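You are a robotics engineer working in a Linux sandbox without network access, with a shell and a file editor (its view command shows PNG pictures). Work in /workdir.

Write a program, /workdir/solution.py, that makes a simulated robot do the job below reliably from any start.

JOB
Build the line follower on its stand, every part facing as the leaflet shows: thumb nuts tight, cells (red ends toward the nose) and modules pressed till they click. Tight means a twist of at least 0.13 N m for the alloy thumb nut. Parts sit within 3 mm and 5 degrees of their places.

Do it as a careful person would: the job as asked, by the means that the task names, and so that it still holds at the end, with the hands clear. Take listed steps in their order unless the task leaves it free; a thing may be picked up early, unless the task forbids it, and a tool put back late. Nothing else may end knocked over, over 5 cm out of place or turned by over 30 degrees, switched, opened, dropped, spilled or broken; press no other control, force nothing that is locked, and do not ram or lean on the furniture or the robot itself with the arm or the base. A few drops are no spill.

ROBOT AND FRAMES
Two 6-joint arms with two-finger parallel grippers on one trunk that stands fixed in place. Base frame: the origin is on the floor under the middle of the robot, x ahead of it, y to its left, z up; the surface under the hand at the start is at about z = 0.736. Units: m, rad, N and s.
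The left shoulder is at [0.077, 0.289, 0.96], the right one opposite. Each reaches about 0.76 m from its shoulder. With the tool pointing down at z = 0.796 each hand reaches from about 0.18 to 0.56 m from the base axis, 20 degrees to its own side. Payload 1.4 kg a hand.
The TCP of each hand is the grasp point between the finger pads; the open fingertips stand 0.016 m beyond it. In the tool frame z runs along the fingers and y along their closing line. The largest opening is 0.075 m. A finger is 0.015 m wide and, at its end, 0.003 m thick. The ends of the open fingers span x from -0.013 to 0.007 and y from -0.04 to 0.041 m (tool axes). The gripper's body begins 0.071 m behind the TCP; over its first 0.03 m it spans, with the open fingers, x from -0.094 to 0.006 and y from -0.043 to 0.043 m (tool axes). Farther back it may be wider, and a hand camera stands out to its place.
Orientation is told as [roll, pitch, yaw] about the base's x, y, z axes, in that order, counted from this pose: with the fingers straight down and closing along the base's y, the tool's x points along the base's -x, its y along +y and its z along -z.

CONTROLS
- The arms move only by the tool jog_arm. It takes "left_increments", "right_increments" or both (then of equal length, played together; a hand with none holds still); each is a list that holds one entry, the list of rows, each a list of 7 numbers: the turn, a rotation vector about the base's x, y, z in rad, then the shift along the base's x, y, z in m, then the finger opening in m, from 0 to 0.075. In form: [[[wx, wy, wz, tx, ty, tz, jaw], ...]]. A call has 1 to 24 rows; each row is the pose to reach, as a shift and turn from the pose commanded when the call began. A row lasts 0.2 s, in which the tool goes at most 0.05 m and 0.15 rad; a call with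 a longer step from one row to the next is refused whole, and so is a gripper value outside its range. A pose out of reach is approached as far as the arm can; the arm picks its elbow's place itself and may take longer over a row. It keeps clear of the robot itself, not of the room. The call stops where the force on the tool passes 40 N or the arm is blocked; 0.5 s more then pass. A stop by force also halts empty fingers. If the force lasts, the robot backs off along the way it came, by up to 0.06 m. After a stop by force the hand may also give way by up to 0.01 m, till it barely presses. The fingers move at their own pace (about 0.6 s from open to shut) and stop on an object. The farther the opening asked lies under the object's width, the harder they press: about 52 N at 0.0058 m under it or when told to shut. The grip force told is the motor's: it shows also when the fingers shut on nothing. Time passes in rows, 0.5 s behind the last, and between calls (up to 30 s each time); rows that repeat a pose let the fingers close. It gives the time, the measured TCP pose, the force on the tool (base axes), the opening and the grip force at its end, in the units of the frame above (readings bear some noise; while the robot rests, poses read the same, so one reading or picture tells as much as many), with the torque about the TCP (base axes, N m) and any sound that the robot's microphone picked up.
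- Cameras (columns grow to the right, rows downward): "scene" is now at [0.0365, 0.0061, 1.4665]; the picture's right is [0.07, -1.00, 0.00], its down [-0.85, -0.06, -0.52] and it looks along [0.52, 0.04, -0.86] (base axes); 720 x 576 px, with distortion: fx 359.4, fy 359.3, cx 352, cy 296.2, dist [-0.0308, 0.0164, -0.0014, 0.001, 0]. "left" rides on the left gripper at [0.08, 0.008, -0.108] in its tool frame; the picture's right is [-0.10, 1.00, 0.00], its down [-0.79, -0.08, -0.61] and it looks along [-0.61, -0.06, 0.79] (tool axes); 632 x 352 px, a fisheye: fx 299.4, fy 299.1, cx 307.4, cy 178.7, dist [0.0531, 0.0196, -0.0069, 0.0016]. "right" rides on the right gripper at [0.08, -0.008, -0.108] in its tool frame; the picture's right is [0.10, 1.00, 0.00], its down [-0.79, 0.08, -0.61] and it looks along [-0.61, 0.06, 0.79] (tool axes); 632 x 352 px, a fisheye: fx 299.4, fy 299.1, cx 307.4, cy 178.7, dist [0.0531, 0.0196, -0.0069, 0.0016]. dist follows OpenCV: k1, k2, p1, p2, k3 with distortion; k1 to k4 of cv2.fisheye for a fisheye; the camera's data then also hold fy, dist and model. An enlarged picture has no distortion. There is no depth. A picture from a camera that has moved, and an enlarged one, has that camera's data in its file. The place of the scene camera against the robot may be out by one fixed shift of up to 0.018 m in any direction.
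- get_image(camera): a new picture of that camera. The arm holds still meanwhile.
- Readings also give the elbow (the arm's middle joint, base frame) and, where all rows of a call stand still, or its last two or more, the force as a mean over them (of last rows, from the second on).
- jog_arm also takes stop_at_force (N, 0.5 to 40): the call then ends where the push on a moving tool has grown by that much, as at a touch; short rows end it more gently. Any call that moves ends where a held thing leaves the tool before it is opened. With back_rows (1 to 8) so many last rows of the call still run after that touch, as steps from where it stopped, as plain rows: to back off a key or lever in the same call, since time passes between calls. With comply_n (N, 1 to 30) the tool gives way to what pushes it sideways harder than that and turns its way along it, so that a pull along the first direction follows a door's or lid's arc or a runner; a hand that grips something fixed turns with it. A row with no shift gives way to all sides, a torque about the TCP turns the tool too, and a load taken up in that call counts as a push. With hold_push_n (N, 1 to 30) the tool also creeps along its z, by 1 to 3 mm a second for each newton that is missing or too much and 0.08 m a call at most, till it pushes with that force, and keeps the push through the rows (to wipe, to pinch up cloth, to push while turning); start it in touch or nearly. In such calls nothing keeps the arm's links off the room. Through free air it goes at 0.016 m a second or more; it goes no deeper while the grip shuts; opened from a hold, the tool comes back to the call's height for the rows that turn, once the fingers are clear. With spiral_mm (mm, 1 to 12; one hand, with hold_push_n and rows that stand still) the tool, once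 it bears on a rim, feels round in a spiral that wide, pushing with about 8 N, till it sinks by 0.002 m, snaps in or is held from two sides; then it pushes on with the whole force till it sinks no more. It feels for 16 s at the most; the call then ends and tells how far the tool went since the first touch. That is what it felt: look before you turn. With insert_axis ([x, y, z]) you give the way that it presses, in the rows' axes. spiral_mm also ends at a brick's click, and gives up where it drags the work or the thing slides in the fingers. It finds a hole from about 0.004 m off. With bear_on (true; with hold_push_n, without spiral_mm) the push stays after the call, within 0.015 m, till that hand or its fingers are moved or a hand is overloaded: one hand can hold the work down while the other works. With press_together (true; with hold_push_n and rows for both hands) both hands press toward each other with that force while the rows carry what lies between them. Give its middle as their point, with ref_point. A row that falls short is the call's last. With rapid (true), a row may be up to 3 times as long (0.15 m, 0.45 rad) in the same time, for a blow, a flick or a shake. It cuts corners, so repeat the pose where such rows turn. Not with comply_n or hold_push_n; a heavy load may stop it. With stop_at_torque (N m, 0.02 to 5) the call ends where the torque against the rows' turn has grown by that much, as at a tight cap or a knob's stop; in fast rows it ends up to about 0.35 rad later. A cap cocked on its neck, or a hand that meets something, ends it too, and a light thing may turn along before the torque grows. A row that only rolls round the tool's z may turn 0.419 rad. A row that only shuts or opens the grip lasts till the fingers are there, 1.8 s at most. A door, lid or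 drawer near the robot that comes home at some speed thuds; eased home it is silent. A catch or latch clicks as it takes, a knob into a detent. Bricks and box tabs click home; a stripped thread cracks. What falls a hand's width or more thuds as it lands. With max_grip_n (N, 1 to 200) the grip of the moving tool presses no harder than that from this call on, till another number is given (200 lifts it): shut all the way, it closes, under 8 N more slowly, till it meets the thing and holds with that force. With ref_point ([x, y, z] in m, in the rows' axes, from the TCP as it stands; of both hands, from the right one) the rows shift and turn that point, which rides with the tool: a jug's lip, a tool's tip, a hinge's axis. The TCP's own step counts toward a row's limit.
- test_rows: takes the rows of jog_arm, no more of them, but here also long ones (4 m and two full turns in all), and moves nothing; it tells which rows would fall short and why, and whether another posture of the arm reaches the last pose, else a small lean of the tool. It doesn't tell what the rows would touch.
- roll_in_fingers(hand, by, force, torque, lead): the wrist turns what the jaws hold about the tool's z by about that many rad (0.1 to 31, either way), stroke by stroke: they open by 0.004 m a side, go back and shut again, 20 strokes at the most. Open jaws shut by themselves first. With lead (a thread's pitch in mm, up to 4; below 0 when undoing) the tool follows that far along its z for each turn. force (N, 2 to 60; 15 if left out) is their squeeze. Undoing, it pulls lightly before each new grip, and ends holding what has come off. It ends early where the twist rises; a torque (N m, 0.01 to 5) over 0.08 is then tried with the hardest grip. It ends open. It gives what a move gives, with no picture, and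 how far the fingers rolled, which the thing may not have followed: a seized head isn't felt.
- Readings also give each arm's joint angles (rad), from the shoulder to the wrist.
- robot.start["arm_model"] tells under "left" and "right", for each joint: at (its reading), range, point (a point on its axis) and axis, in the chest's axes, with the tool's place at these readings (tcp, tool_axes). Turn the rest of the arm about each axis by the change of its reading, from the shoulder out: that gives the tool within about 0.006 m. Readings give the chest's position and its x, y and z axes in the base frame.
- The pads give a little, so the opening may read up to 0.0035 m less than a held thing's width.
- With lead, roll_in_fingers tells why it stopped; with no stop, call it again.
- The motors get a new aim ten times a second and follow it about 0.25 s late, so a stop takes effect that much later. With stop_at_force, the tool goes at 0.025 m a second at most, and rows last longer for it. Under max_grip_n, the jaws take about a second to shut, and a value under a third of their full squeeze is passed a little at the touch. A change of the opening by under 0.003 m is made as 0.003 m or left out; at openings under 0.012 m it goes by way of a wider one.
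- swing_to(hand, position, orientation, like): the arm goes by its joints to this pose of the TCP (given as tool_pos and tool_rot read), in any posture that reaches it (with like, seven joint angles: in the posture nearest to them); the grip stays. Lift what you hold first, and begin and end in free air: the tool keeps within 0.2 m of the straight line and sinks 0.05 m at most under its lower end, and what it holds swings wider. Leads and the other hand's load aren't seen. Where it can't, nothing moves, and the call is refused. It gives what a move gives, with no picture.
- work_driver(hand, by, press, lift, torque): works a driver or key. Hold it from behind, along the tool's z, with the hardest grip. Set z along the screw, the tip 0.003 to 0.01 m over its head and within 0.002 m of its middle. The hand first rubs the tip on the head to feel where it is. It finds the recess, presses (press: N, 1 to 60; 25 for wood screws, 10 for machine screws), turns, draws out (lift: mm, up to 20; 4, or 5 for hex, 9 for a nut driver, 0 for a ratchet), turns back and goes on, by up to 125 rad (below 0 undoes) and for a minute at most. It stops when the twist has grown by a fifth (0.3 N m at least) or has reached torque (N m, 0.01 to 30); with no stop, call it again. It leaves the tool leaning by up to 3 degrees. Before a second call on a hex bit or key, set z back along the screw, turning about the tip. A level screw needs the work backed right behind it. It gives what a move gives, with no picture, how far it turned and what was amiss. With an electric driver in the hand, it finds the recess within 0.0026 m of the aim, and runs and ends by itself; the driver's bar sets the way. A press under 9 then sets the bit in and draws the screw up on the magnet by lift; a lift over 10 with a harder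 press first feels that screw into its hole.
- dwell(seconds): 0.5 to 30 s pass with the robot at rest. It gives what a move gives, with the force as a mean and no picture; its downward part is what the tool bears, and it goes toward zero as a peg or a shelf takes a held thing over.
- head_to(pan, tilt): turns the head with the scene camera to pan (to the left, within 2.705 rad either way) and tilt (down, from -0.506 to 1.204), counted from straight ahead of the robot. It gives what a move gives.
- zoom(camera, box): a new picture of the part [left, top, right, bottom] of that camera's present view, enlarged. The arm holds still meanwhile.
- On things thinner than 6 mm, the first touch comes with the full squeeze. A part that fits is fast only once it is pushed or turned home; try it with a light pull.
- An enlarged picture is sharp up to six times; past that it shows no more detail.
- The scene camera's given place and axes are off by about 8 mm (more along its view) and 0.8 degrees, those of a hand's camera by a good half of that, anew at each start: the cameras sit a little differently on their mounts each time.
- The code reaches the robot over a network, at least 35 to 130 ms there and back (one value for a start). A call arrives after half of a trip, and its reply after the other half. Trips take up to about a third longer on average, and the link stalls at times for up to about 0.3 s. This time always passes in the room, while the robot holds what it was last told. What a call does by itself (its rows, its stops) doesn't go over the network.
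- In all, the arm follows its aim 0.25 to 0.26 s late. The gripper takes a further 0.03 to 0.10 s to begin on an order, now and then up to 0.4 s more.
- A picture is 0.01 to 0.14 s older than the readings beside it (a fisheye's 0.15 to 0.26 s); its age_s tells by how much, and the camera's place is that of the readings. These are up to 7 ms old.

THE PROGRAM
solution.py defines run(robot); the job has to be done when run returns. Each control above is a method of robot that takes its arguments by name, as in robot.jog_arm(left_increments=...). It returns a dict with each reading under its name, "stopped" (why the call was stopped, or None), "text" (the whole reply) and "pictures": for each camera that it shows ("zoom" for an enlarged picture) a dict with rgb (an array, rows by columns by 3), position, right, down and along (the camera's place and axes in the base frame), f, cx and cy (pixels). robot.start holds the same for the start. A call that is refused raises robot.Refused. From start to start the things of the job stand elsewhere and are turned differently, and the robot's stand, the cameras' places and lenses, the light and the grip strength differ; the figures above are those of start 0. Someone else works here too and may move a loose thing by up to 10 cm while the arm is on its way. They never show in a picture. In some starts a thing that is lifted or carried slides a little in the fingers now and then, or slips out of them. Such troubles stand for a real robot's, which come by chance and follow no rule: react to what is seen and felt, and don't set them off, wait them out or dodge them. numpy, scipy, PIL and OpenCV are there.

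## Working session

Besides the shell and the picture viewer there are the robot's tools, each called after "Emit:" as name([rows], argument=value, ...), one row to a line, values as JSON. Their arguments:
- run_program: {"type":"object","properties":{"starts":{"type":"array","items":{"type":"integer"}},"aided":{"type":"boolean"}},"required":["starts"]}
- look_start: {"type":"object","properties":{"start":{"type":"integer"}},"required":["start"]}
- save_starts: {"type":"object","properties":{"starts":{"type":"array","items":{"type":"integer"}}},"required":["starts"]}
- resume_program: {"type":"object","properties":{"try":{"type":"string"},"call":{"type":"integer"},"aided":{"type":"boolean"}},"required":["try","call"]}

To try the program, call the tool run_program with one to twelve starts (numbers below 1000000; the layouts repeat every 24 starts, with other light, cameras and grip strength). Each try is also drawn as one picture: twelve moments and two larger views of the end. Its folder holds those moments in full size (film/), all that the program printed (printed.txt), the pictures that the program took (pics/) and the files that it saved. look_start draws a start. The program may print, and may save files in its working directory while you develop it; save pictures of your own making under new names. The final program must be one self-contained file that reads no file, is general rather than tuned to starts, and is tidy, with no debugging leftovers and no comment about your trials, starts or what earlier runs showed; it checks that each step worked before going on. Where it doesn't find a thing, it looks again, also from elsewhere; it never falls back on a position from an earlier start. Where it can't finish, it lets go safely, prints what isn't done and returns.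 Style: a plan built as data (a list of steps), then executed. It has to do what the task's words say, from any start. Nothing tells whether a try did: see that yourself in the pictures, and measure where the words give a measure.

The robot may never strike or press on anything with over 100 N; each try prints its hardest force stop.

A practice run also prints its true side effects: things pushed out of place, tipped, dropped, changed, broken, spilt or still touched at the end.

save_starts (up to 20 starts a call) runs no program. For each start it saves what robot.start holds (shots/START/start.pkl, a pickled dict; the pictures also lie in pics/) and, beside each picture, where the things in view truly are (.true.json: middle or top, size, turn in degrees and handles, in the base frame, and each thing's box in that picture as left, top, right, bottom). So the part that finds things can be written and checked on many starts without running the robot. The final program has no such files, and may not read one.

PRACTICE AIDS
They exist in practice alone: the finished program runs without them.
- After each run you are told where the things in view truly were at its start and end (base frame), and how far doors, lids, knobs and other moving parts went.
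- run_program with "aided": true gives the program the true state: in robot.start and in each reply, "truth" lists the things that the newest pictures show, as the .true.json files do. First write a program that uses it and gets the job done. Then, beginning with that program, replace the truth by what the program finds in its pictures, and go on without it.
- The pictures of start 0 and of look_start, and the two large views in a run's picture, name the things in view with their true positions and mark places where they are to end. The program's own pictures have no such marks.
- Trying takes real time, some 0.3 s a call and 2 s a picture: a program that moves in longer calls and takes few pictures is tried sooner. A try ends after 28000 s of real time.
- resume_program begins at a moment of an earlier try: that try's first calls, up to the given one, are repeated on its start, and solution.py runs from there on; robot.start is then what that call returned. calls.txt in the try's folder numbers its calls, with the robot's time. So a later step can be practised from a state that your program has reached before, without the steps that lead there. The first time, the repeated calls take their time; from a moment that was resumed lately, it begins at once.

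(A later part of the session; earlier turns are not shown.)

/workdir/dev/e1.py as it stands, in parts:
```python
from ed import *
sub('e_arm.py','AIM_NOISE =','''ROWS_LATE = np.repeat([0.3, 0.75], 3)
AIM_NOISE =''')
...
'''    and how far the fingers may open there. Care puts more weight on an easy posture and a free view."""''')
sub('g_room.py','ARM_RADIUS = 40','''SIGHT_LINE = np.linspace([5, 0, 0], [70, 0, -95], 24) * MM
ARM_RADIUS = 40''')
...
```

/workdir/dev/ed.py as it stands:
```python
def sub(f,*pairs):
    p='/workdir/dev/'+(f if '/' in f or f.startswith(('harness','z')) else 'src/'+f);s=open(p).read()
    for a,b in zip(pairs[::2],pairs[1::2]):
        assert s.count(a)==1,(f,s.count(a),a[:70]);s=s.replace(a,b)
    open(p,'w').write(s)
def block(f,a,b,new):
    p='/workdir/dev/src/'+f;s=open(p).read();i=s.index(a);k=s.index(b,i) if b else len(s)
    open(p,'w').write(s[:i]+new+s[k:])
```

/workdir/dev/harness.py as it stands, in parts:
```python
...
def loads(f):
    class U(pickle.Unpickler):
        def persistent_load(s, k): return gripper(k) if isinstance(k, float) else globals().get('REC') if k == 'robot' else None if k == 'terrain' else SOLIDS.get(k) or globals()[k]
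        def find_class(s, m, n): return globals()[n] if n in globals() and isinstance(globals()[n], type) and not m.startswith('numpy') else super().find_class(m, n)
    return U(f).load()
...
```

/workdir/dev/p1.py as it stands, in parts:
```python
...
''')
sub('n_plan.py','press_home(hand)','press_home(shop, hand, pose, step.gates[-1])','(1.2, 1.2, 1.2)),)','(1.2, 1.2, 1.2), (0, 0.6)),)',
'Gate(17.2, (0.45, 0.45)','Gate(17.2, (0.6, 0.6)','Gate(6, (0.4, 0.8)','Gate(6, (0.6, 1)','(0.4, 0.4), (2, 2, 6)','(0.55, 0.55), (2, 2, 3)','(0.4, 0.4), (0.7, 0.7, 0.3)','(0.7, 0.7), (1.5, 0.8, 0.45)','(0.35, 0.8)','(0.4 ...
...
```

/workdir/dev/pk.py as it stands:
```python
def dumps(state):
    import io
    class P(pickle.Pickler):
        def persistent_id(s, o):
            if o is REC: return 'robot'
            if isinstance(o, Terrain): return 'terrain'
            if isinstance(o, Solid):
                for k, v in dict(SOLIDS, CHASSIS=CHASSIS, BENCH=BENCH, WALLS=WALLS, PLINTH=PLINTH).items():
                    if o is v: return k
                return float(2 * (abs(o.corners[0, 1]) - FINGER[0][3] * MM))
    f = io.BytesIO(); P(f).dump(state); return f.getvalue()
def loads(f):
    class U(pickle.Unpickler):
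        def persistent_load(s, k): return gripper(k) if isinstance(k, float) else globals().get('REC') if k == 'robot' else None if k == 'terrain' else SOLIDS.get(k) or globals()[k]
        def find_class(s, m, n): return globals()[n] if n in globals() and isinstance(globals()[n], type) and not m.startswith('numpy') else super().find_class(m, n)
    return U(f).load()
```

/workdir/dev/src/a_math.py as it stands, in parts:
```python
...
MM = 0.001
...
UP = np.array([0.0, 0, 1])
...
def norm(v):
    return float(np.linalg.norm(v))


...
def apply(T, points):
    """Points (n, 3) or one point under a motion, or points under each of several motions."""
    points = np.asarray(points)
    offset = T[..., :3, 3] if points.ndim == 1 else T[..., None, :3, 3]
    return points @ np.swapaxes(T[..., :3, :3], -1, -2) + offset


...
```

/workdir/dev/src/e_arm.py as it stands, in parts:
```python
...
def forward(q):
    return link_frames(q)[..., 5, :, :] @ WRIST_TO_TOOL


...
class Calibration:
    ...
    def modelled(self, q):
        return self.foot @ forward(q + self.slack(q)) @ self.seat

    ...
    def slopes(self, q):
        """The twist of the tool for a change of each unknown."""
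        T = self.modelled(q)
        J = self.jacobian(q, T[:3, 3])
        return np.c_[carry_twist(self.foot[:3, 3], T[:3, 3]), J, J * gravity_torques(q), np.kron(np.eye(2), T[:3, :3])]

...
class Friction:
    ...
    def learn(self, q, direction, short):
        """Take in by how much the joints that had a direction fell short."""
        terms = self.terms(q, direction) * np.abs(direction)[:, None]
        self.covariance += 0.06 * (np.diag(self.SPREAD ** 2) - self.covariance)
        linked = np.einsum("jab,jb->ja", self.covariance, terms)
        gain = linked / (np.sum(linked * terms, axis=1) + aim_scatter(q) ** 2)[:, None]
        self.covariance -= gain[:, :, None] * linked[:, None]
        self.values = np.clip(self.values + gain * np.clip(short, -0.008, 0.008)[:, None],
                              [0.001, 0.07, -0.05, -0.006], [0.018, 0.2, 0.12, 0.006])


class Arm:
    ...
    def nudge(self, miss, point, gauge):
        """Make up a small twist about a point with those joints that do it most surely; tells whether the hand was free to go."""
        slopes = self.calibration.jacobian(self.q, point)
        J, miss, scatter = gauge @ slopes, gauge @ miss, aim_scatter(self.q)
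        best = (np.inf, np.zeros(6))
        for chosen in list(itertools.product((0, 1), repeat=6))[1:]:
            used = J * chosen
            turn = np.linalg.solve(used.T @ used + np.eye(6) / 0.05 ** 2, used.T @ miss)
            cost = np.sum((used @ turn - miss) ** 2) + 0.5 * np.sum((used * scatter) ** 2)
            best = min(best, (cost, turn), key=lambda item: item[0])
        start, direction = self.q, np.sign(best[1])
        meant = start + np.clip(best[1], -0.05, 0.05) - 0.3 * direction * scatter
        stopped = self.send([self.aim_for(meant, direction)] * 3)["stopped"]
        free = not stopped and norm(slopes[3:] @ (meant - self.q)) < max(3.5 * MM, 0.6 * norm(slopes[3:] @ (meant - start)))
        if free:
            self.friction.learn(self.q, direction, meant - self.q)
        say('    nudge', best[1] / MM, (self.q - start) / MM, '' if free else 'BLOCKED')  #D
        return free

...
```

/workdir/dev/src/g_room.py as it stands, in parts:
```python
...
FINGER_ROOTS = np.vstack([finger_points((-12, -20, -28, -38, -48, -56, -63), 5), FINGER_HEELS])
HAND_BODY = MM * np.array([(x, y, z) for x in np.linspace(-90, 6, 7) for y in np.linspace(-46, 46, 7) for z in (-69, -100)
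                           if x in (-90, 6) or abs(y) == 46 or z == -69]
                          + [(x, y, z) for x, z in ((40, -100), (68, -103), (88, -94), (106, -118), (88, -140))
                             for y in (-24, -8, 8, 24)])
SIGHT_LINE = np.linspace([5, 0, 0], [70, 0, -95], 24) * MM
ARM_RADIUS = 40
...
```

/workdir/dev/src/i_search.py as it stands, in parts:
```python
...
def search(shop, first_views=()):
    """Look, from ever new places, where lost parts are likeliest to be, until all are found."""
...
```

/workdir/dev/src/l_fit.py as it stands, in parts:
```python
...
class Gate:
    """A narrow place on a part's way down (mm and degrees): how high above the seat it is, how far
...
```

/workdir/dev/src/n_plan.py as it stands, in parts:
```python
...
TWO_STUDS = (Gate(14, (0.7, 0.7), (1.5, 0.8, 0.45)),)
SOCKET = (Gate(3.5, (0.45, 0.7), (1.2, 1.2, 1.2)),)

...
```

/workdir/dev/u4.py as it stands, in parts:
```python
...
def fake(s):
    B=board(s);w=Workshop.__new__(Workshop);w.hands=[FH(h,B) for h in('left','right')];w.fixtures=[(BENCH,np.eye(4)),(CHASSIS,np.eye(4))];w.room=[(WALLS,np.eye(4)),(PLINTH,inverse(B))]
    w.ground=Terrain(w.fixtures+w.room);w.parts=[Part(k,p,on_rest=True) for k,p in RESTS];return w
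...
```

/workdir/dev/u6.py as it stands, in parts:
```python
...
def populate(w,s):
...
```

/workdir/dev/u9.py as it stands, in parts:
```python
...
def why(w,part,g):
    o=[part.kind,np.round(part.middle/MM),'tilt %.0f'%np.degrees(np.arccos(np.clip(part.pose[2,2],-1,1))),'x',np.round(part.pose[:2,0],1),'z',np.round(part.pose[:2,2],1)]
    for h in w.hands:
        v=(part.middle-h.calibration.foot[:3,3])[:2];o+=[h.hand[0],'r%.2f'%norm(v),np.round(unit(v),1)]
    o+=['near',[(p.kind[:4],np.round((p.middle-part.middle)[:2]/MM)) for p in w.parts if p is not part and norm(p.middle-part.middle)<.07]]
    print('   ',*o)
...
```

```bash
cd /workdir/dev; python - <<'E'
from ed import *
sub('e_arm.py','''        free = not stopped and norm(slopes[3:] @ (meant - self.q)) < max(3.5 * MM, 0.6 * norm(slopes[3:] @ (meant - start)))
''','''        short = direction * np.maximum(direction * (meant - self.q), 0)
        free = not stopped and norm(slopes[3:] @ short) < max(3.5 * MM, 0.6 * norm(slopes[3:] @ (meant - start)))
''','''        self.values = np.clip(self.values + gain * np.clip(short, -0.008, 0.008)[:, None],
''','''        self.values = np.clip(self.values + gain * (direction * np.clip(direction * short, -0.014, 0.008))[:, None],
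''')
sub('g_room.py','''HAND_BODY = MM * np.array([(x, y, z) for x in np.linspace(-90, 6, 7) for y in np.linspace(-46, 46, 7) for z in (-69, -100)
                           if x in (-90, 6) or abs(y) == 46 or z == -69]
                          + [(x, y, z) for x, z in ((40, -100), (68, -103), (88, -94), (106, -118), (88, -140))
                             for y in (-24, -8, 8, 24)])
''','''CAMERA_PROFILE = ((6, -100), (40, -100), (68, -103), (88, -94), (106, -118), (88, -140))


def hand_points(count):
    """Points on the gripper's body and, along its profile, on the camera's bracket."""
    body = [(x, y, z) for x in np.linspace(-90, 6, 3 * count + 1) for y in np.linspace(-46, 46, 3 * count + 1)
            for z in np.linspace(-69, -100, count + 1) if x in (-90, 6) or abs(y) == 46 or z == -69]
    bracket = [(x, y, z) for a, b in zip(CAMERA_PROFILE, CAMERA_PROFILE[1:]) for x, z in np.linspace(a, b, count + 1)[1:]
               for y in np.linspace(-24, 24, count + 2)]
    return MM * np.array(body + bracket)


HAND_OUTLINE, HAND_BODY = hand_points(1), hand_points(3)
''')
E
grep -n "HAND_BODY" src/*; for s in 48 54 59; do echo "## $s"; ./L 047_start$s 120 | grep -E "dipped|rubbed|TROUBLE|STEP|stop |lined" | grep -B24 "TROUBLE.*does not go" | grep -v "^--" | grep -E "dipped|stop|TROUBLE" | sed 's/gate.*//' ; done
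```

```text
src/g_room.py:90:HAND_OUTLINE, HAND_BODY = hand_points(1), hand_points(3)
src/g_room.py:111:    x, y, z = np.moveaxis(apply(arm.stand @ forward(q), HAND_BODY), -1, 0)
src/h_world.py:80:        points = [opened(FINGERTIPS[::3], hand.jaw), opened(FINGER_ROOTS[::3], hand.jaw), HAND_BODY[::2]]
src/j_grips.py:99:    free = ~(pierces(SOLIDS[kind], apply(poses, fingers)) | pierces(SOLIDS[kind], apply(poses, HAND_BODY + 0.004 * UP)))
src/j_grips.py:125:    at = at[:, terrain.clearance(apply(tools[tuple(at)], HAND_BODY[-32:]), 7) > 0.004 - 3 * leeway]
src/j_grips.py:132:    body = np.minimum(terrain.clearance(apply(tool, HAND_BODY), 7) - 0.004, plinth_clearance(hand, q)) + 3 * leeway
## 48
[692 1293s] dipped [0.19 -0.14 -0.04 -0.3 -0.25 2.6] 
[702 1309s] dipped [0.02 -0.86 0.16 1.64 0.22 4.25] 
[712 1324s] dipped [-0.26 -0.28 -0.04 -0.23 -0.43 1.95] 
[721 1338s] dipped [-0.62 -0.2 -0.21 0.18 -0.44 2.6] 
[737 1361s] dipped [-0.63 -0.6 -0.75 0.76 -1.15 3.75] 
[750 1380s] dipped [0.55 -0.54 0.13 2.74 1.3 5.76] 
[755 1389s] TROUBLE the range sensor does not go into its seat
[797 1455s] dipped [-0.73 0.3 0.55 -0.18 -0.54 2.19] 
[808 1471s] dipped [-0.21 0.39 -0. 0.57 2.29 2.15] 
[816 1484s] dipped [-0.87 0.13 -0.37 -0.12 -0.85 1.72] 
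[828 1500s] dipped [-1.11 0.62 0.23 -0.26 -1.01 2.09] 
[838 1515s] dipped [-0.56 -0.02 -0.11 -0.09 -1.12 2.31] 
[848 1530s] dipped [-0.03 -0.22 -0.05 -0.02 1.47 2.12] 
[853 1539s] TROUBLE the line sensor does not go into its seat
## 54
[675 1262s] dipped [0.39 -0.05 -0.58 -0.04 0.03 1.93] 
[685 1277s] dipped [-0.24 1.16 -0.17 -1.75 0.28 4.33] 
[697 1295s] dipped [-0.45 0.56 0.66 1.03 -1.09 1.48] 
[708 1311s] dipped [-0.43 0.06 -0.2 0.3 -0.41 1.54] 
[719 1328s] dipped [-0.12 0.87 -0.07 0.02 -0.38 0.79] 
[729 1343s] dipped [-0.35 0.07 -0.25 -2.49 0.34 3.55] 
[734 1352s] TROUBLE the range sensor does not go into its seat
## 59
[949 1752s] dipped [-2.31 0.27 0.15 -0.47 -1.59 2.5] 
[967 1777s] dipped [0.8 -0.01 -0.59 -0.27 1.56 2.91] 
[975 1791s] dipped [-0.65 -0.23 -0.31 -0.24 -0.99 2.7] 
[985 1806s] dipped [0.18 0.25 -0.51 -0.59 -1.18 2.67] 
[995 1822s] dipped [-0.22 -0.27 0.45 0.04 -1.27 2.01] 
[1006 1839s] dipped [-0.6 -0.47 0.16 -0.42 -1.91 2.48] 
[1011 1848s] TROUBLE the line sensor does not go into its seat
```

```bash
cd /workdir/dev; python - <<'E'
from ed import *
sub('g_room.py','forward(q), HAND_BODY), -1, 0)','forward(q), HAND_OUTLINE), -1, 0)')
sub('j_grips.py','HAND_BODY[-32:]','HAND_OUTLINE','HAND_BODY + 0.004 * UP','HAND_BODY[::2] + 0.004 * UP')
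E
./L 047_start54 120 | awk -F'[][ ]' '$2>=660 && $2<=775' | grep -E "dipped|rubbed|seen|TROUBLE|STEP|stop |pressed|located" | sed 's/gate 3.5//'; ./L 047_start48 120 | awk -F'[][ ]' '$2>=785 && $2<=890' | grep -E "dipped|rubbed|TROUBLE|STEP|stop |pressed|located" | sed 's/gate 3.5//'; ./M 047_start54 4 400 698 720 724 047_start48/798 047_start48/817 047_start48/839 047_start59/976 047_start59/996 > /dev/null
```

```text
[667 1250s] stop 0.0 True [-78.2 0. 41.95] tilt 0.0 along [0.01 -0. -1.] 61.0
[675 1262s] dipped [0.39 -0.05 -0.58 -0.04 0.03 1.93]  [-1.42 -5.13 2.95]
[676 1262s] seen [0.4 -0.11 -0.48 0.61 -0.2 2.27]
[678 1266s] rubbed [0.28 -0.09 -0.33 0.99 0.44 2.33]
[680 1270s] rubbed [0.27 -0.28 -0.45 0.8 0.54 2.3]
[685 1277s] dipped [-0.24 1.16 -0.17 -1.75 0.28 4.33]  [-1.97 -4.48 2.65]
[686 1277s] seen [-0.13 1.56 -0.19 -2.26 0.24 4.63]
[688 1281s] rubbed [0.31 -1.32 -0.33 0.91 0.5 2.3]
[690 1286s] rubbed [0.08 -0.31 -0.29 1.02 -0.14 2.28]
[697 1295s] dipped [-0.45 0.56 0.66 1.03 -1.09 1.48]  [-2.48 -6.93 1.23]
[698 1295s] seen [-0.33 -0.21 0.68 0.92 -0.21 2.29]
[700 1299s] rubbed [0. -0.45 -0.39 0.76 0.54 2.31]
[702 1303s] rubbed [0.08 -0.33 -0.35 1.08 0.35 2.31]
[708 1311s] dipped [-0.43 0.06 -0.2 0.3 -0.41 1.54]  [-0.38 -3.41 2.36]
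[709 1311s] seen [-0.37 0.05 -0.25 0.7 -0.15 2.27]
[711 1316s] rubbed [0.23 -0.34 -0.31 0.53 0.15 2.3]
[713 1320s] rubbed [0.53 -0.23 -0.31 0.7 0.53 2.33]
[719 1328s] dipped [-0.12 0.87 -0.07 0.02 -0.38 0.79]  [-0.34 -1.7 2.08]
[720 1328s] seen [0.05 -0.08 -0.13 0.85 -0.27 2.29]
[722 1332s] rubbed [0.02 -0.4 -0.32 0.72 0.53 2.28]
[724 1336s] rubbed [0.18 -0.44 -0.42 1.08 0.03 2.3]
[729 1343s] dipped [-0.35 0.07 -0.25 -2.49 0.34 3.55]  [-0.99 -2.36 2.98]
[730 1343s] seen [-0.25 0.13 -0.22 -2.63 0.55 4.46]
[732 1347s] rubbed [0.62 -1.1 -0.44 0.69 0.45 2.3]
[734 1352s] rubbed [0.06 -0.71 -0.28 0.72 0.37 2.26]
[734 1352s] TROUBLE the range sensor does not go into its seat
[734 1352s] stop 5.4 False [20. -220. 3.45] tilt 0.0 along [0. -0. -1.] 61.0
[752 1384s] stop 1.72 True [-78.2 0. 41.95] tilt 0.0 along [0.35 0.01 -0.94] 61.0
[759 1397s] dipped [-0.35 0.4 -0.06 -0.66 0.07 1.46]  [-0.26 -3.22 2.36]
[760 1397s] seen [-0.32 0.47 0.04 -0.46 -0.31 1.89]
[762 1402s] pressed 19 1 [-0.35 -0.47 0.23 -0.39 -0.56 0.98] [-0.6 -0.06 0.9]
[763 1405s] pressed 26 1 [-0.33 -0.48 0.26 -0.38 -0.48 0.86] [-0.5 1.23 1.32]
[766 1407s] located range sensor 0.79 [-0.29 -0.23 0.08 -0.43 0.16 -0.27]
[766 1407s] === STEP 13 far line sensor
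[774 1419s] stop 3.69 True [-114.1 29. 33.55] tilt 0.0 along [-0. 0.35 -0.94] 32.0
[790 1444s] stop 0.0 True [-114.1 29. 33.55] tilt 0.0 along [0. 0.01 -1.] 32.0
[797 1455s] dipped [-0.73 0.3 0.55 -0.18 -0.54 2.19]  [-3.38 -7.23 1.5]
[800 1459s] rubbed [0.23 -0.28 -0.14 -0.02 -0.41 2.23]
[802 1464s] rubbed [-0.2 0.05 -0.11 0.05 -0.28 2.24]
[808 1471s] dipped [-0.21 0.39 -0. 0.57 2.29 2.15]  [-1.13 -1.28 0.68]
[811 1476s] rubbed [-0.16 -0.17 -0.15 0.03 -0.34 2.13]
[813 1480s] rubbed [-0.31 -0.2 -0.52 0.11 -0.29 2.17]
[816 1484s] dipped [-0.87 0.13 -0.37 -0.12 -0.85 1.72]  [-1.95 -3.89 2.85]
[819 1488s] rubbed [-0.03 -0.2 -0.18 -0.03 -0.36 2.11]
[821 1493s] rubbed [-0.56 0.06 -0.4 0.1 -0.27 2.26]
[828 1500s] dipped [-1.11 0.62 0.23 -0.26 -1.01 2.09]  [-3.66 -7.99 2.09]
[831 1504s] rubbed [-0.01 -0.09 -0.26 -0.02 -0.32 2.18]
[833 1509s] rubbed [-0.25 -0.06 -0.39 0.12 -0.24 2.17]
[838 1515s] dipped [-0.56 -0.02 -0.11 -0.09 -1.12 2.31]  [-1.13 -3.46 2.35]
[841 1519s] rubbed [-0.05 -0.1 -0.26 0.18 -0.26 2.13]
[843 1524s] rubbed [-0.14 -0.32 -0.31 -0.1 -0.35 2.13]
[848 1530s] dipped [-0.03 -0.22 -0.05 -0.02 1.47 2.12]  [-2.1 -4.04 1.65]
[851 1535s] rubbed [-0.2 -0.38 -0.31 -0.04 -0.39 2.14]
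[853 1539s] rubbed [-0.36 -0.07 -0.31 0.16 -0.28 2.14]
[853 1539s] TROUBLE the line sensor does not go into its seat
[853 1539s] stop 5.31 False [20. -210. -4.95] tilt 0.0 along [0. -0.01 -1.] 32.0
[868 1568s] stop 0.34 True [-114.1 29. 33.55] tilt 0.0 along [0.17 0. -0.98] 40.0
[873 1577s] dipped [-0.75 0.12 -0.13 -0.56 -0.28 1.88]  [-0.36 -2.43 3.47]
[876 1581s] pressed 19 0 [-0.31 -0.11 0.14 -0.25 0.56 1.92] [-0.18 -2.02 0.37]
[878 1585s] pressed 26 1 [-0.41 -0.06 0.13 -0.19 0.32 0.1] [-0.28 -1.19 1.98]
[879 1588s] pressed 30 1 [-0.6 0. 0.03 -0.18 0.28 0.18] [-1.59 -1.06 0.09]
[882 1590s] located line sensor 0.79 [0.33 -0.27 0.21 0.25 -0.25 0.31]
[882 1590s] === STEP 14 near line sensor
```

View /workdir/pics/m1.png

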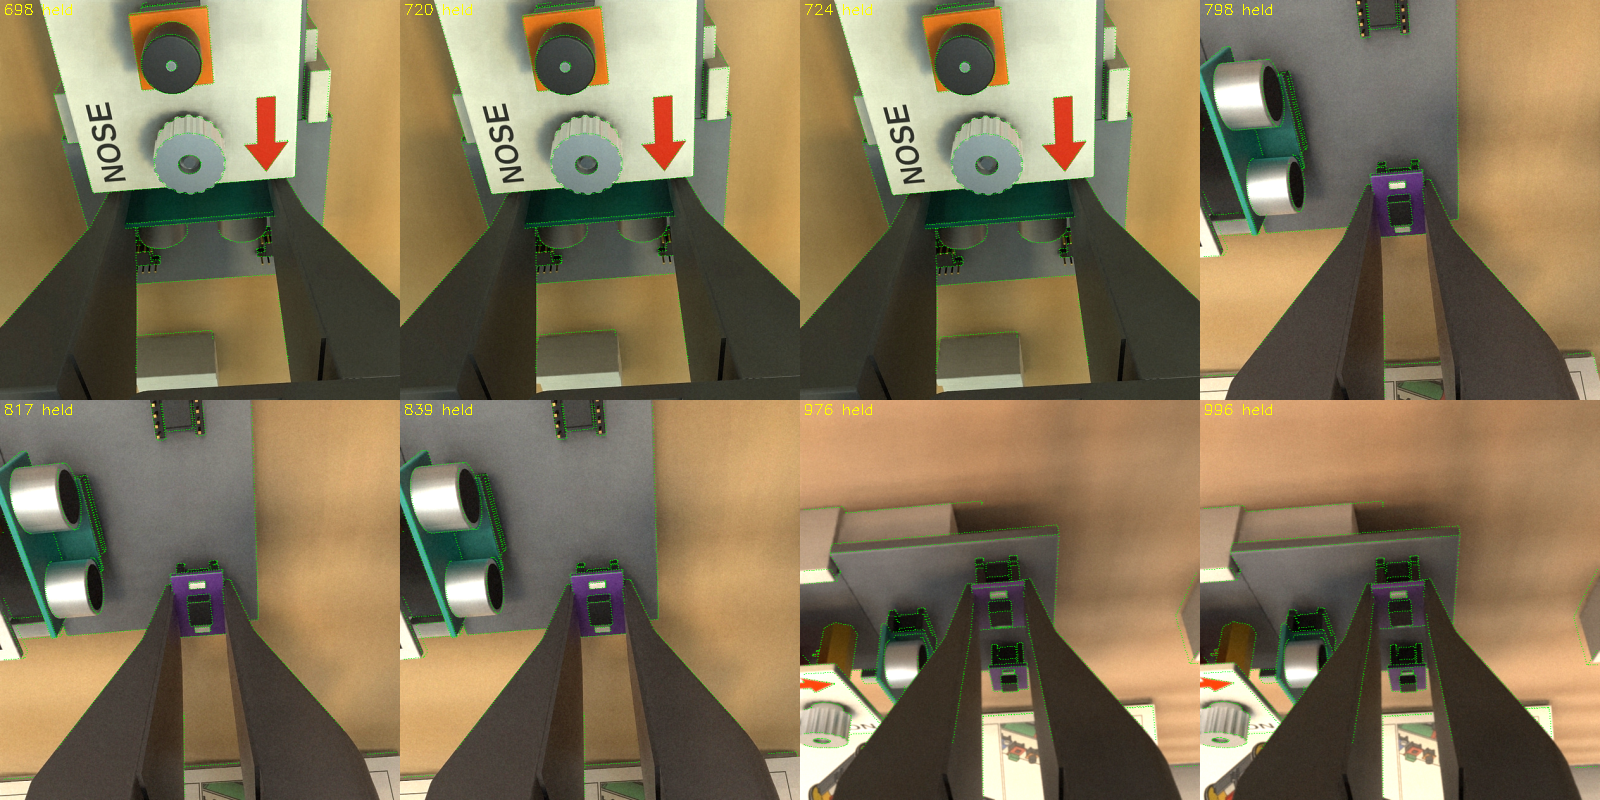

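```bash
cd /workdir/dev; cat > f7.py <<'E'
import glob,re,sys,numpy as np,collections
H=collections.defaultdict(list)
for f in [g for a in sys.argv[1:] for g in glob.glob(f'../runs/{a}*/log.txt')]:
    step=gate=None
    for l in open(f):
        m=re.search(r'=== STEP (\d+)',l)
        if m: step=int(m[1])
        m=re.search(r'dipped.*gate ([\d.]+)',l)
        if m: gate=float(m[1])
        if 'pressed' in l: gate=None
        m=re.search(r'(seen|rubbed) +\[([^\]]*)\]',l)
        if m and gate: H[{0:'drv',1:'drv',2:'bar',3:'nut',7:'nut',8:'nut',4:'cell',5:'cell',6:'deck',9:'buz',10:'drvr',11:'ctl',12:'rng',13:'line',14:'line'}[step],gate].append(float(m[2].split()[5]))
for k in sorted(H):
    c=collections.Counter(np.round(np.array(H[k])*2)/2);print(k,' '.join(f'{h:g}:{n}' for h,n in sorted(c.items())))
E
python f7.py 045 046 047
```

```text
('bar', 6.0) 1:1 1.5:1 2:1 2.5:1 3:2 4.5:1 5:2 5.5:2
('bar', 17.2) 11:1 13.5:1 14:1 15:2 15.5:3 16:6 16.5:6 17:3 17.5:1 19:1
('buz', 3.5) 0.5:2 1:4 1.5:5 2:11 2.5:4 3:1
('cell', 9.4) 6.5:3 7:8 7.5:7 8:6 8.5:6 9:31 9.5:6 10:8 10.5:12 11:1 12:1 12.5:5 13:2 13.5:4 14:1 14.5:1
('cell', 15.0) 10.5:2 11:1 12:1 12.5:4 13:7 13.5:3 14:5 14.5:2 15:10 15.5:4 16:1
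('ctl', 3.5) 1:8 1.5:3 2:12 2.5:1 3:1 3.5:1 4:1 5:5
('deck', 14.0) 9:1 11:1 14.5:1
('drv', 7.5) 0:1 1:1 2.5:1 3.5:1 4:2 4.5:1 5:1 5.5:1 6:3 6.5:3 7:3 7.5:5 8:3 8.5:2 9.5:1 10.5:1
('drv', 26.0) 20.5:1 22.5:1 23.5:2 24:2 25:1 26:1 28.5:1
('drvr', 3.5) 0.5:2 1:6 1.5:9 2:5 2.5:3
('line', 3.5) 0.5:6 1:8 1.5:6 2:24 2.5:21 3:2 3.5:3 4.5:1 5:1
('nut', 6.5) -1.5:1 -0.5:2 -0:2 0.5:3 1:2 2:2 3.5:3 4:3 4.5:2 5:4 5.5:5 6:4 6.5:7 7:5 7.5:3 8:2 10:2 11.5:1 12:1 12.5:1 14.5:1
('rng', 3.5) 0.5:1 1:2 1.5:4 2:7 2.5:29 3:4 4:1 4.5:2 5:1 6:1
```

```bash
cd /workdir/dev; python - <<'E'
from ed import *
sub('n_plan.py','SOCKET = (Gate(3.5, (0.45, 0.7), (1.2, 1.2, 1.2)),)','SOCKET = (Gate(4, (0.45, 0.7), (1.2, 1.2, 1.2), through=0.7),)')
E
for s in 49 50; do echo "## $s"; ./L 047_start$s 100 | awk '/STEP 4/,/STEP 6/' | grep -E "rubbed|seen|TROUBLE|STEP|stop .*True|pressed" | sed 's/^\[\([0-9]*\) [0-9]*s\]/\1/; s/\] \[[^]]*\]$/]/' ; done; grep -n "def cell_holder" -A16 src/c_kit.py; grep -n "^def cell" -A7 src/c_kit.py
```

```text
## 49
211 === STEP 4 far cell
218 stop 0.23 True [12. 17.5 35.] tilt 10.0 along [-0.19 0. -0.98] 34.0
227 seen [-1.1 -0.14 0.17 0.09 -0.45 7.64]
229 pressed 19 1 [-0.37 0.15 0.17 -0.26 0.01 0.82]
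230 pressed 26 1 [-0.34 0.15 0.17 -0.24 -0.07 0.6]
233 === STEP 5 near cell
244 stop 0.3 True [12. -17.5 35.] tilt 20.0 along [-0.15 -0. -0.99] 34.0
252 seen [-0.4 0.33 0.68 -0.86 -0.37 15.55]
254 rubbed [-0.07 0.03 -0.51 0.09 -0.55 15.5]
256 rubbed [-0.23 -0.41 -1.05 2.21 -0.2 11.16]
265 seen [0.2 2.66 -0.27 -1.14 2.04 13.89]
267 rubbed [0.16 2.51 -0.31 -1.66 1.09 13.12]
269 rubbed [0.25 1. -0.33 -1.35 0.34 12.51]
273 seen [0.03 0.57 -0.04 -1.41 0.7 12.55]
275 rubbed [0.05 -0.36 -0.03 -1.49 0.2 12.57]
277 rubbed [0.13 -0.18 -0.33 0.58 -0.02 9.94]
287 seen [-0.02 -0.5 -0.11 0.5 -0.22 9.62]
289 rubbed [-0.04 -0.47 -0.41 0.48 -0.04 9.81]
291 rubbed [0.09 -0.48 -0.29 0.35 -0.08 10.24]
297 seen [-0.34 -0.7 -0.52 0.36 -0.12 10.57]
299 rubbed [0.4 -0.4 -0.21 0.31 -0.15 10.51]
301 rubbed [0.06 -0.38 -0.37 0.34 -0.09 10.5]
309 seen [-0.3 -0.56 0.34 0.27 -0.02 10.57]
311 rubbed [0.31 -0.41 -0.11 0.23 -0.09 10.41]
313 rubbed [0.21 -0.26 -0.3 0.22 -0.18 10.65]
321 seen [0.68 -0.14 0.75 -4.03 -0.26 12.23]
323 rubbed [0.21 -0. -0.33 0.22 -0.03 10.67]
325 rubbed [0.2 -0.41 -0.12 0.17 -0.05 10.64]
325 TROUBLE the cell does not go into its seat
338 stop 0.22 True [12. -17.5 35.] tilt 20.0 along [-0.19 -0. -0.98] 34.0
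349 seen [-0.33 -0.35 0.03 -0.11 -0.22 9.25]
351 rubbed [0.19 0.46 -0. -0.11 -0.35 9.07]
353 rubbed [-0.01 0.42 -0.04 -0.16 -0.27 9.04]
366 seen [-0.37 0.03 -0.24 -0.09 -0.36 9.52]
368 rubbed [0.36 0.17 0.1 -0.11 -0.32 9.18]
370 rubbed [0.25 0.57 -0.3 -0.13 -0.21 9.15]
380 seen [0.1 1.18 -0.37 -1.08 0.07 10.46]
382 rubbed [0.47 0.91 -0.18 -1.31 1.37 10.34]
384 rubbed [-0.1 0.79 -0.41 -0.08 -0.1 8.8]
391 seen [0.08 0.64 0.12 -0.09 0.13 9.22]
393 rubbed [0.17 0.58 0.01 -0.1 -0.23 9.08]
395 rubbed [-0.18 0.36 -0.36 -0.1 -0.18 8.93]
400 seen [-0.37 0.24 -0.23 -0.09 -0.5 9.09]
402 rubbed [0.2 0.19 0.03 -0.08 -0.25 9.09]
404 rubbed [-0.25 0.39 -0.4 -0.05 -0.16 8.89]
417 seen [0.08 -0.47 0.49 -0.02 -0.66 9.28]
419 rubbed [0.2 0.59 0.26 -0.05 -0.16 8.96]
421 rubbed [0.02 0.3 -0.29 -0.09 -0.22 8.86]
421 TROUBLE the cell does not go into its seat
435 stop 1.02 True [12. -17.5 35.] tilt 10.0 along [0.17 0.17 -0.97] 34.0
443 pressed 19 0 [0.2 0.25 0.13 -2.18 0.23 1.56]
444 TROUBLE the cell has slid in the fingers
459 stop 1.67 True [12. -17.5 35.] tilt 20.0 along [-0. -0.17 -0.98] 34.0
469 seen [-0.36 -0.69 -0.22 -0.08 -1.04 7.65]
471 pressed 19 1 [0.03 -0.38 0. -0.54 -0.12 0.48]
472 pressed 26 1 [-0. -0.33 0.12 -0.63 -0.07 0.31]
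475 === STEP 6 upper deck
## 50
324 === STEP 4 far cell
332 stop 0.01 True [12. 17.5 35.] tilt 0.0 along [-0.03 0. -1.] 34.0
339 seen [-0.95 -0.68 -0.12 -0.76 -0.64 14.34]
341 rubbed [0.42 -0.02 -0.31 0.16 2.01 15.03]
343 rubbed [0.17 -0.16 -0.47 -0.24 0.69 13.01]
347 seen [-0.35 1.8 -0.43 -0.59 -0.55 7.75]
349 pressed 19 1 [-0.23 0.76 -0.32 -0.07 0.36 0.17]
350 pressed 26 1 [-0.31 0.71 -0.33 0.02 0.35 0.]
353 === STEP 5 near cell
362 stop 0.31 True [12. -17.5 35.] tilt 20.0 along [-0.15 -0. -0.99] 34.0
370 seen [-0.5 0.19 0.22 -1.41 0.06 15.13]
372 rubbed [0.1 -0.59 -0.45 -0.48 -0.1 12.59]
379 seen [-0.05 -0.55 0.01 -0.16 -0.39 10.49]
381 rubbed [0.15 -0.54 0.13 0.99 0.04 9.27]
383 rubbed [0.1 -0.57 -0.61 0.99 -0.27 9.15]
396 seen [-0.19 2.87 0.27 -2.07 2.07 13.39]
398 TROUBLE the cell has slid in the fingers
486 stop 0.95 True [12. -17.5 35.] tilt 10.0 along [0.29 0.17 -0.94] 34.0
494 seen [0.99 -0.35 0.47 -0.64 -0.34 13.33]
503 seen [1.63 -1.58 -0.38 -0.67 0.41 7.9]
505 pressed 19 0 [0.8 -0.04 -0.77 -2.05 -0.35 6.5]
506 seen [0.79 0.04 -0.94 -0.78 -0.35 6.34]
507 pressed 26 0 [0.25 1.18 -1.35 -1.81 -1.56 4.97]
508 seen [0.33 1.25 -1.48 -0.88 -0.66 5.16]
509 pressed 30 0 [0.09 2.03 -1.69 -1.12 -0.62 3.99]
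510 seen [0.07 2.01 -1.5 -0.91 -0.51 4.42]
511 pressed 32 0 [-0.37 2.68 -1.23 -1.39 -0.36 3.45]
512 seen [-0.37 2.87 -1.15 -0.88 -0.22 3.85]
513 pressed 32 0 [-0.95 4.12 -1.01 -1.26 -0.01 2.49]
514 seen [-1.04 4.04 -0.89 -0.88 0.06 2.65]
515 TROUBLE the cell does not click
604 stop 0.24 True [12. -17.5 35.] tilt 20.0 along [-0.2 0. -0.98] 34.0
614 seen [0.52 -0.27 -0.72 -0.07 1.9 9.81]
616 rubbed [0.02 0.45 -0.05 -0.33 1.35 8.35]
618 pressed 19 1 [-0.24 -0.6 -0.12 2.39 0.88 -0.7]
619 pressed 26 1 [-0.31 -1.04 -0.19 3.53 1.39 -2.12]
622 === STEP 6 upper deck
90:def cell():
91-    return [rod("x", 0, 0, 9, -23.6, 32.5, "green"), rod("x", 0, 0, 9, -31.3, -23.6, "red"),
92-            rod("x", 0, 0, 3.9, -33, -31.3, "steel", sides=12)]
93-
94-
95-def deck():
96-    return [block(0, 0, 148, 58, 0, 3, "white"), block(0, 0, 110, 20, 0.02, 1, "white", edges=False),
97-            *[rod("z", 60 * side, 0, 3.2, -0.02, 3.02, "bore", sides=16) for side in SIDES],
```

```bash
cd /workdir/dev; sed -n '/^def chassis/,/^def drive/p' src/c_kit.py; ./M 047_start49 4 400 269 301 368 444 047_start50/383 047_start50/396 047_start50/506 047_start50/514 > /dev/null;  ./L 047_start50 140 | awk -F'[][ ]' '$2>=396 && $2<=604' | grep -E "TROUBLE|start|stop |found off|SOUND" | cut -c1-110
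```

```text
def chassis():
    z = PLATE
    pieces = [block(-98, 0, 72, 92, z - 4, z, "grey"), block(16, 0, 156, 72, z - 4, z, "grey"),
              block(114, 0, 40, 119.6, z - 4, z, "grey"), *socket("range sensor", -78.1, 0, z), *stud(114, z, 66)]
    for x in (-48, 72):
        pieces += [rod("z", x, 0, 6.55, z, 54, "brass", sides=6, phase=np.pi / 6), *stud(x, 54, 68)]
    for side in SIDES:
        y = 17.5 * side
        pieces += [*socket("line sensor", -114.1, 29 * side, z),
                   block(-22.6, y, 2.9, 15.8, z, z + 16.9, "red"), block(46.6, y, 2.9, 15.8, z, z + 16.9, "black"),
                   block(12, y, 50, 8, z, z + 1.9, "black"),
                   block(-32.3, y + 0.8, 8, 1.85, z, z + 0.2, "pink"), block(-32.3, y + 0.8, 1.85, 8, z, z + 0.2, "pink"),
                   block(114, 6.35 * side, 33.8, 2.4, z, z + 12.3, "grey"),
                   block(114, 60.9 * side, 33.8, 1.9, z, z + 7.5, "grey")]
        for other in SIDES:
            pieces += [block(x, y + 11.1 * other, 5.8, 2.8, z, z + 11.9, "black") for x in (-12, 36)]
            pieces += [block(114 + 15 * other, 34 * side, 3.9, 43.9, z, z + 14.3, "grey"),
                       block(114 + 11.25 * other, 4.3 * side, 3.3, 6.3, z, z + 30.8, "grey")]
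    return pieces


def leaflet():
    foot = np.array([157.5, 5.3])
    up, back = np.array([0.497, 0.868]) * 283, np.array([0.868, -0.497]) * 2
    return prism("x", [foot, foot + back, foot + back + up, foot + up], -209.2, 211, "white")


def bench():
    """The board with all that is fixed to it."""
    middle, size = (BOARD_LOW + BOARD_HIGH) / 2 / MM, (BOARD_HIGH - BOARD_LOW) / MM
    pieces = [block(*middle, *size, -12, 0, "wood"), block(0, 7, 1260, 785, -40, -12, "table", edges=False),
              leaflet(), block(1, -114, 120, 16, 0, 0.3, "white"),
              block(-72, 0, 76, 80, 0, PLATE - 4, "cream"), block(98, 0, 64, 80, 0, PLATE - 4, "cream")]
    for side in SIDES:
        pieces += [block(x, 39.8 * side, 17.4, 6.4, 0, 27.8, "cream") for x in (-52.9, 84.7)]
        pieces += [block(-394, -20 + 22 * side, 32, 7.8, 0, 12, "wood"), block(271.2 + 40 * side, 65, 8, 44, 0, 12, "wood")]
        pieces += [block(x + 15.7 * side, 24.8, 6.6, 43, 0, 26.7, "cream") for x in (-317.1, -217.1)]
        pieces += [block(x, -70 + 11.1 * side, 6, 2.8, 0, 6.2, "cream") for x in (-338.5, -298.5, -228.5, -188.5)]
    return pieces + [block(x, 24.8, 31, 43, 0, 20, "cream") for x in (-317.1, -217.1)]


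def drive_unit():
[398 718s] TROUBLE the cell has slid in the fingers
[398 718s] stop 5.36 False [20. -200. -3.03] tilt 17.5 along [0.01 -0.07 -1.] 34.0
[471 886s] start cell 1.88 right width 18.0 34.0 skew 0.0 along [-0.14 -0.32 -0.94] tip [2.65 1.49 -4.09] 1
[476 896s] found off by [0.01 -0.04 0.3 5.55 -2.79 -0.14]
[476 896s] start cell 1.81 right width 18.0 34.0 skew 0.0 along [-0.13 -0.32 -0.94] tip [2.65 1.49 -4.09] 1
[479 900s] found off by [-0.01 0.04 -0. -0.24 -0.09 0.04]
[486 909s] stop 0.95 True [12. -17.5 35.] tilt 10.0 along [0.29 0.17 -0.94] 34.0
[515 950s] TROUBLE the cell does not click
[515 950s] stop 5.62 False [-150. -200. -3.03] tilt 17.5 along [-0.14 -0.33 -0.93] 34.0
[596 1247s] start cell 1.58 right width 18.0 34.0 skew 0.0 along [0.12 0.13 -0.98] tip [-1.85 1.62 -4.46] 1
[599 1254s] found off by [0.17 -0.1 0.04 0.81 -1.13 -0.36]
[604 1261s] stop 0.24 True [12. -17.5 35.] tilt 20.0 along [-0.2 0. -0.98] 34.0
```

View /workdir/pics/m1.png

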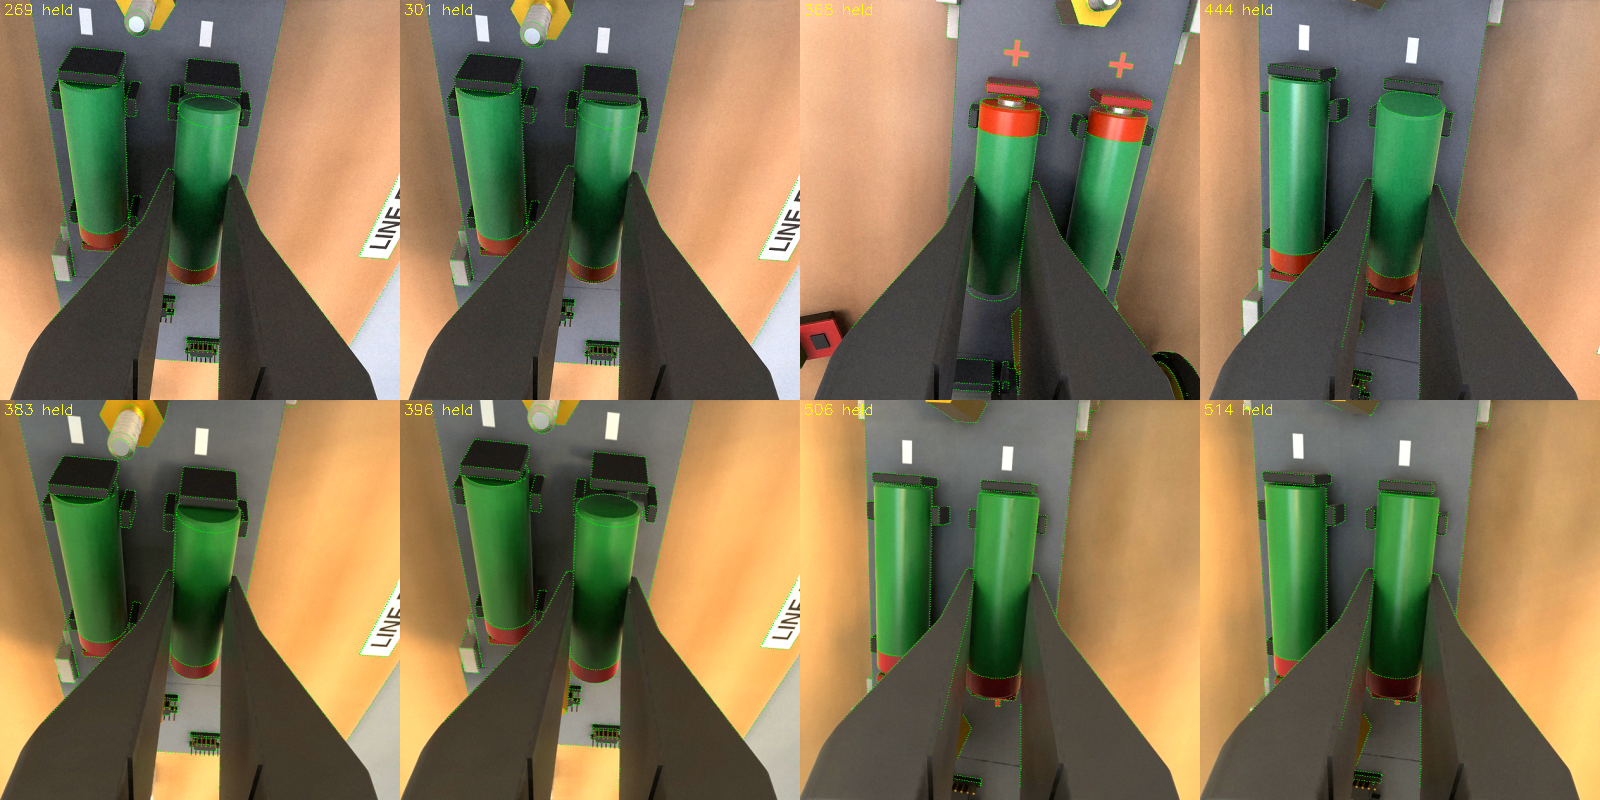

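```bash
cd /workdir/dev; for s in 49 50; do ./L 047_start$s 100 | awk '/STEP 4/,/STEP 6/' | grep gripped | tr '\n' ' '; done; echo; cat > f8.py <<'E'
from u9 import *
for s,kind in ((15,'buzzer'),(8,'controller'),(17,'thumb nut'),(20,'thumb nut')):
    w=fake(s);populate(w,s)
    p=max((p for p in w.parts if p.kind==kind),key=lambda p:min(norm((p.middle-h.calibration.foot[:3,3])[:2]) for h in w.hands));why(w,p,None)
E
python f8.py; sed -n '/^def buzzer/,/^def /p;/^def range_sensor/,/^def /p;/^def module/,/^def /p' src/c_kit.py; sed -n 158,211p src/c_kit.py
python - <<'E'
from lib import *
for r in sorted(glob.glob('/workdir/runs/047*')):
    f=sorted(glob.glob(r+'/cp_*'))[-1];shop=loads(open(f,'rb'))
    if shop.true is None: continue
    o=[]
    for h in shop.hands:
        q=np.array([0,1.45,-.99,.15,0,0]);T=shop.true@h.calibration.modelled(q);o.append(np.round((apply(T,np.array([0,0,.016]))-apply(h.stand@forward(q),np.array([0,0,.016])))[[0,2]]/MM))
    print(r[-2:],*o,end=' | ')
E
```

```text
[216 385s] gripped 17.2 of 18.0 39.8 [242 420s] gripped 17.0 of 18.0 37.3 [336 576s] gripped 17.2 of 18.0 38.7 [433 734s] gripped 17.2 of 18.0 38.5 [457 781s] gripped 17.2 of 18.0 38.9 [330 620s] gripped 17.3 of 18.0 44.9 [360 666s] gripped 17.0 of 18.0 40.6 [484 907s] gripped 17.5 of 18.0 42.5 [602 1259s] gripped 17.0 of 18.0 40.1 
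    buzzer [301. 150.   9.] tilt 0 x [0.9 0.5] z [0. 0.] l r0.78 [0.6 0.8] r r0.72 [-0.1  1. ] near []
    controller [463. 104.  -6.] tilt 177 x [-0.8 -0.6] z [ 0. -0.] l r0.89 [0.8 0.6] r r0.62 [0.2 1. ] near []
    thumb nut [-25. 118.   6.] tilt 0 x [-1.   0.2] z [0. 0.] l r0.70 [0.4 0.9] r r0.62 [-0.5  0.9] near []
    thumb nut [ 89. 133.   6.] tilt 0 x [-0.4  0.9] z [0. 0.] l r0.66 [0.6 0.8] r r0.68 [-0.3  1. ] near []
def module(kind, width, length, colour):
    """A circuit board, 8.5 to 10.1 mm high, on two socket strips."""
    spacing, strip = SOCKETS[kind]
    return [block(0, 0, width, length, 8.5, 10.1, colour),
            *[block(side * spacing / 2, 0, 2.54, strip, 0, 8.5, "black") for side in SIDES]]


def line_sensor():
def buzzer():
    return [*module("buzzer", 16, 16, "orange"), rod("z", 0, 0, 6, 10.1, 18.1, "black"),
            rod("z", 0, 0, 1, 18.1, 18.2, "white", sides=8)]


def range_sensor():
def range_sensor():
    return [*module("range sensor", 16, 28, "teal"), block(3.9, 0, 1.6, 45, 10.1, 30.9, "teal"),
            *[rod("x", 13 * side, 20.5, 8, -8.2, 3.1, "steel") for side in SIDES]]


SOLIDS = {"drive unit": Solid(drive_unit()), "clamp bar": Solid(clamp_bar()), "thumb nut": Solid(thumb_nut()),
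          "cell": Solid(cell()), "deck": Solid(deck()), "buzzer": Solid(buzzer()), "driver": Solid(driver()),
          "controller": Solid(controller()), "range sensor": Solid(range_sensor()), "line sensor": Solid(line_sensor())}
BENCH, CHASSIS = Solid(bench()), Solid(chassis())

# The parts that wait on rests of the bench, and where the rests hold them.
RESTS = [("drive unit", shift(-0.2171, 0.0504, 0.0325)), ("drive unit", shift(-0.3171, 0.0504, 0.0325)),
         ("clamp bar", shift(-0.394, -0.020, 0.012)), ("deck", shift(0.2712, 0.065, 0.012))]


LOOSE = ["cell"] * 2 + ["thumb nut"] * 3 + ["line sensor"] * 2 + ["buzzer", "driver", "controller", "range sensor"]
WEIGHTS = {"drive unit": 0.7, "cell": 0.45, "deck": 0.35}


def spins(axis, count):


def overturned(kind, pose):
    """The poses in which a part looks almost the same: a nut's collar shows little."""
    return [pose @ frame(rot_x(np.pi), (0, 0, 0.012))] if kind == "thumb nut" else []


@cache
def stances(kind):
    """The turns in which a part can lie on a flat top, each with whether it lies there firmly."""
    solid = SOLIDS[kind]
    masses = [ConvexHull(piece.corners).volume for piece in solid.pieces]
    corners = solid.corners - np.average([piece.corners.mean(0) for piece in solid.pieces], axis=0, weights=masses)
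    around = rot_z(np.arange(24) * np.pi / 12)
    slack = (0.12 if len(SYMMETRIES[kind]) > 4 else 0.01) * MM
    downs, found = [], []
    for down in sorted(ConvexHull(corners).equations[:, :3], key=lambda down: np.max(corners @ down)):
        R = rot_between(down, -UP)
        heights = [-np.min(corners @ R.T @ (around @ rot_x(tip)[2]).T, axis=0).max() for tip in np.arange(21) * DEG]
        known = any(np.max(SYMMETRIES[kind][:, :3, :3] @ other @ down) > np.cos(9 * DEG) for other in downs)
        if not known and min(heights[:9]) > heights[0] - slack:
            downs.append(down)
            found.append((R, min(heights) > heights[0] - slack))
    return found


def headings(kind, R, spacing):
    """A stance turned about the vertical in even steps, as far as that makes a difference."""
    same = sum(norm(R @ S[:3, :3] @ R.T @ UP - UP) < 0.01 for S in SYMMETRIES[kind])
    return rot_z(np.arange(0, 2 * np.pi / same - 0.01, spacing)) @ R


def settled(kind, R):
    """The turn that a part takes on when it is left to itself on a flat top."""
    ups = np.array([S[:3, :3] @ stance[2] for stance, _ in stances(kind) for S in SYMMETRIES[kind]])
    return rot_between(R @ ups[np.argmax(ups @ R[2])], UP) @ R


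# Sections of a finger: z, the span of x, and the span of y outward from the pad (tool axes).
FINGER = [(16, -4.5, 3, 0.5, 2.3), (14.7, -6, 6.2, -0.05, 2.75), (-12, -28, 6.2, 0.45, 7.55),
          (-26.3, -40, 6.4, 1.5, 13.35), (-47.7, -62.7, 6.6, 2.8, 22.1), (-53.8, -86, 6.6, 3.75, 24.8),
          (-62.8, -93.6, 6.6, 5, 24.6)]


def gripper(opening):
    """The fingers and the body of a hand; only the front of the fingers has edges to be fitted."""
    def ring(side, z, x0, x1, y0, y1):
        return [(x, side * (y + opening / MM / 2), z) for x, y in ((x0, y0), (x1, y0), (x1, y1), (x0, y1))]
    return Solid([Piece(np.array(ring(side, *a) + ring(side, *b)) * MM, "finger", edges=b[0] > -50)
                  for side in SIDES for a, b in zip(FINGER, FINGER[1:])]
                 + [block(-45, 0, 96, 96, -100, -58, "finger", edges=False),
                    block(-44, 0, 62, 62, -200, -100, "finger", edges=False)])


48 [  0. -11.] [-3.  6.] | 49 [ -1. -14.] [ -1. -11.] | 50 [-2.  4.] [  1. -11.] | 51 [ 0. -7.] [-5.  3.] | 53 [  2. -15.] [  1. -16.] | 54 [ -1. -19.] [  1. -16.] | 57 [-3. 14.] [ -1. -13.] | 58 [-8. 13.] [-1. -8.] | 59 [-3.  0.] [ -1. -14.] | 61 [-1. -4.] [ -0. -12.] | 64 [-0. -6.] [-3.  4.] | 65 [-3.  6.] [-3.  8.] | 
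```

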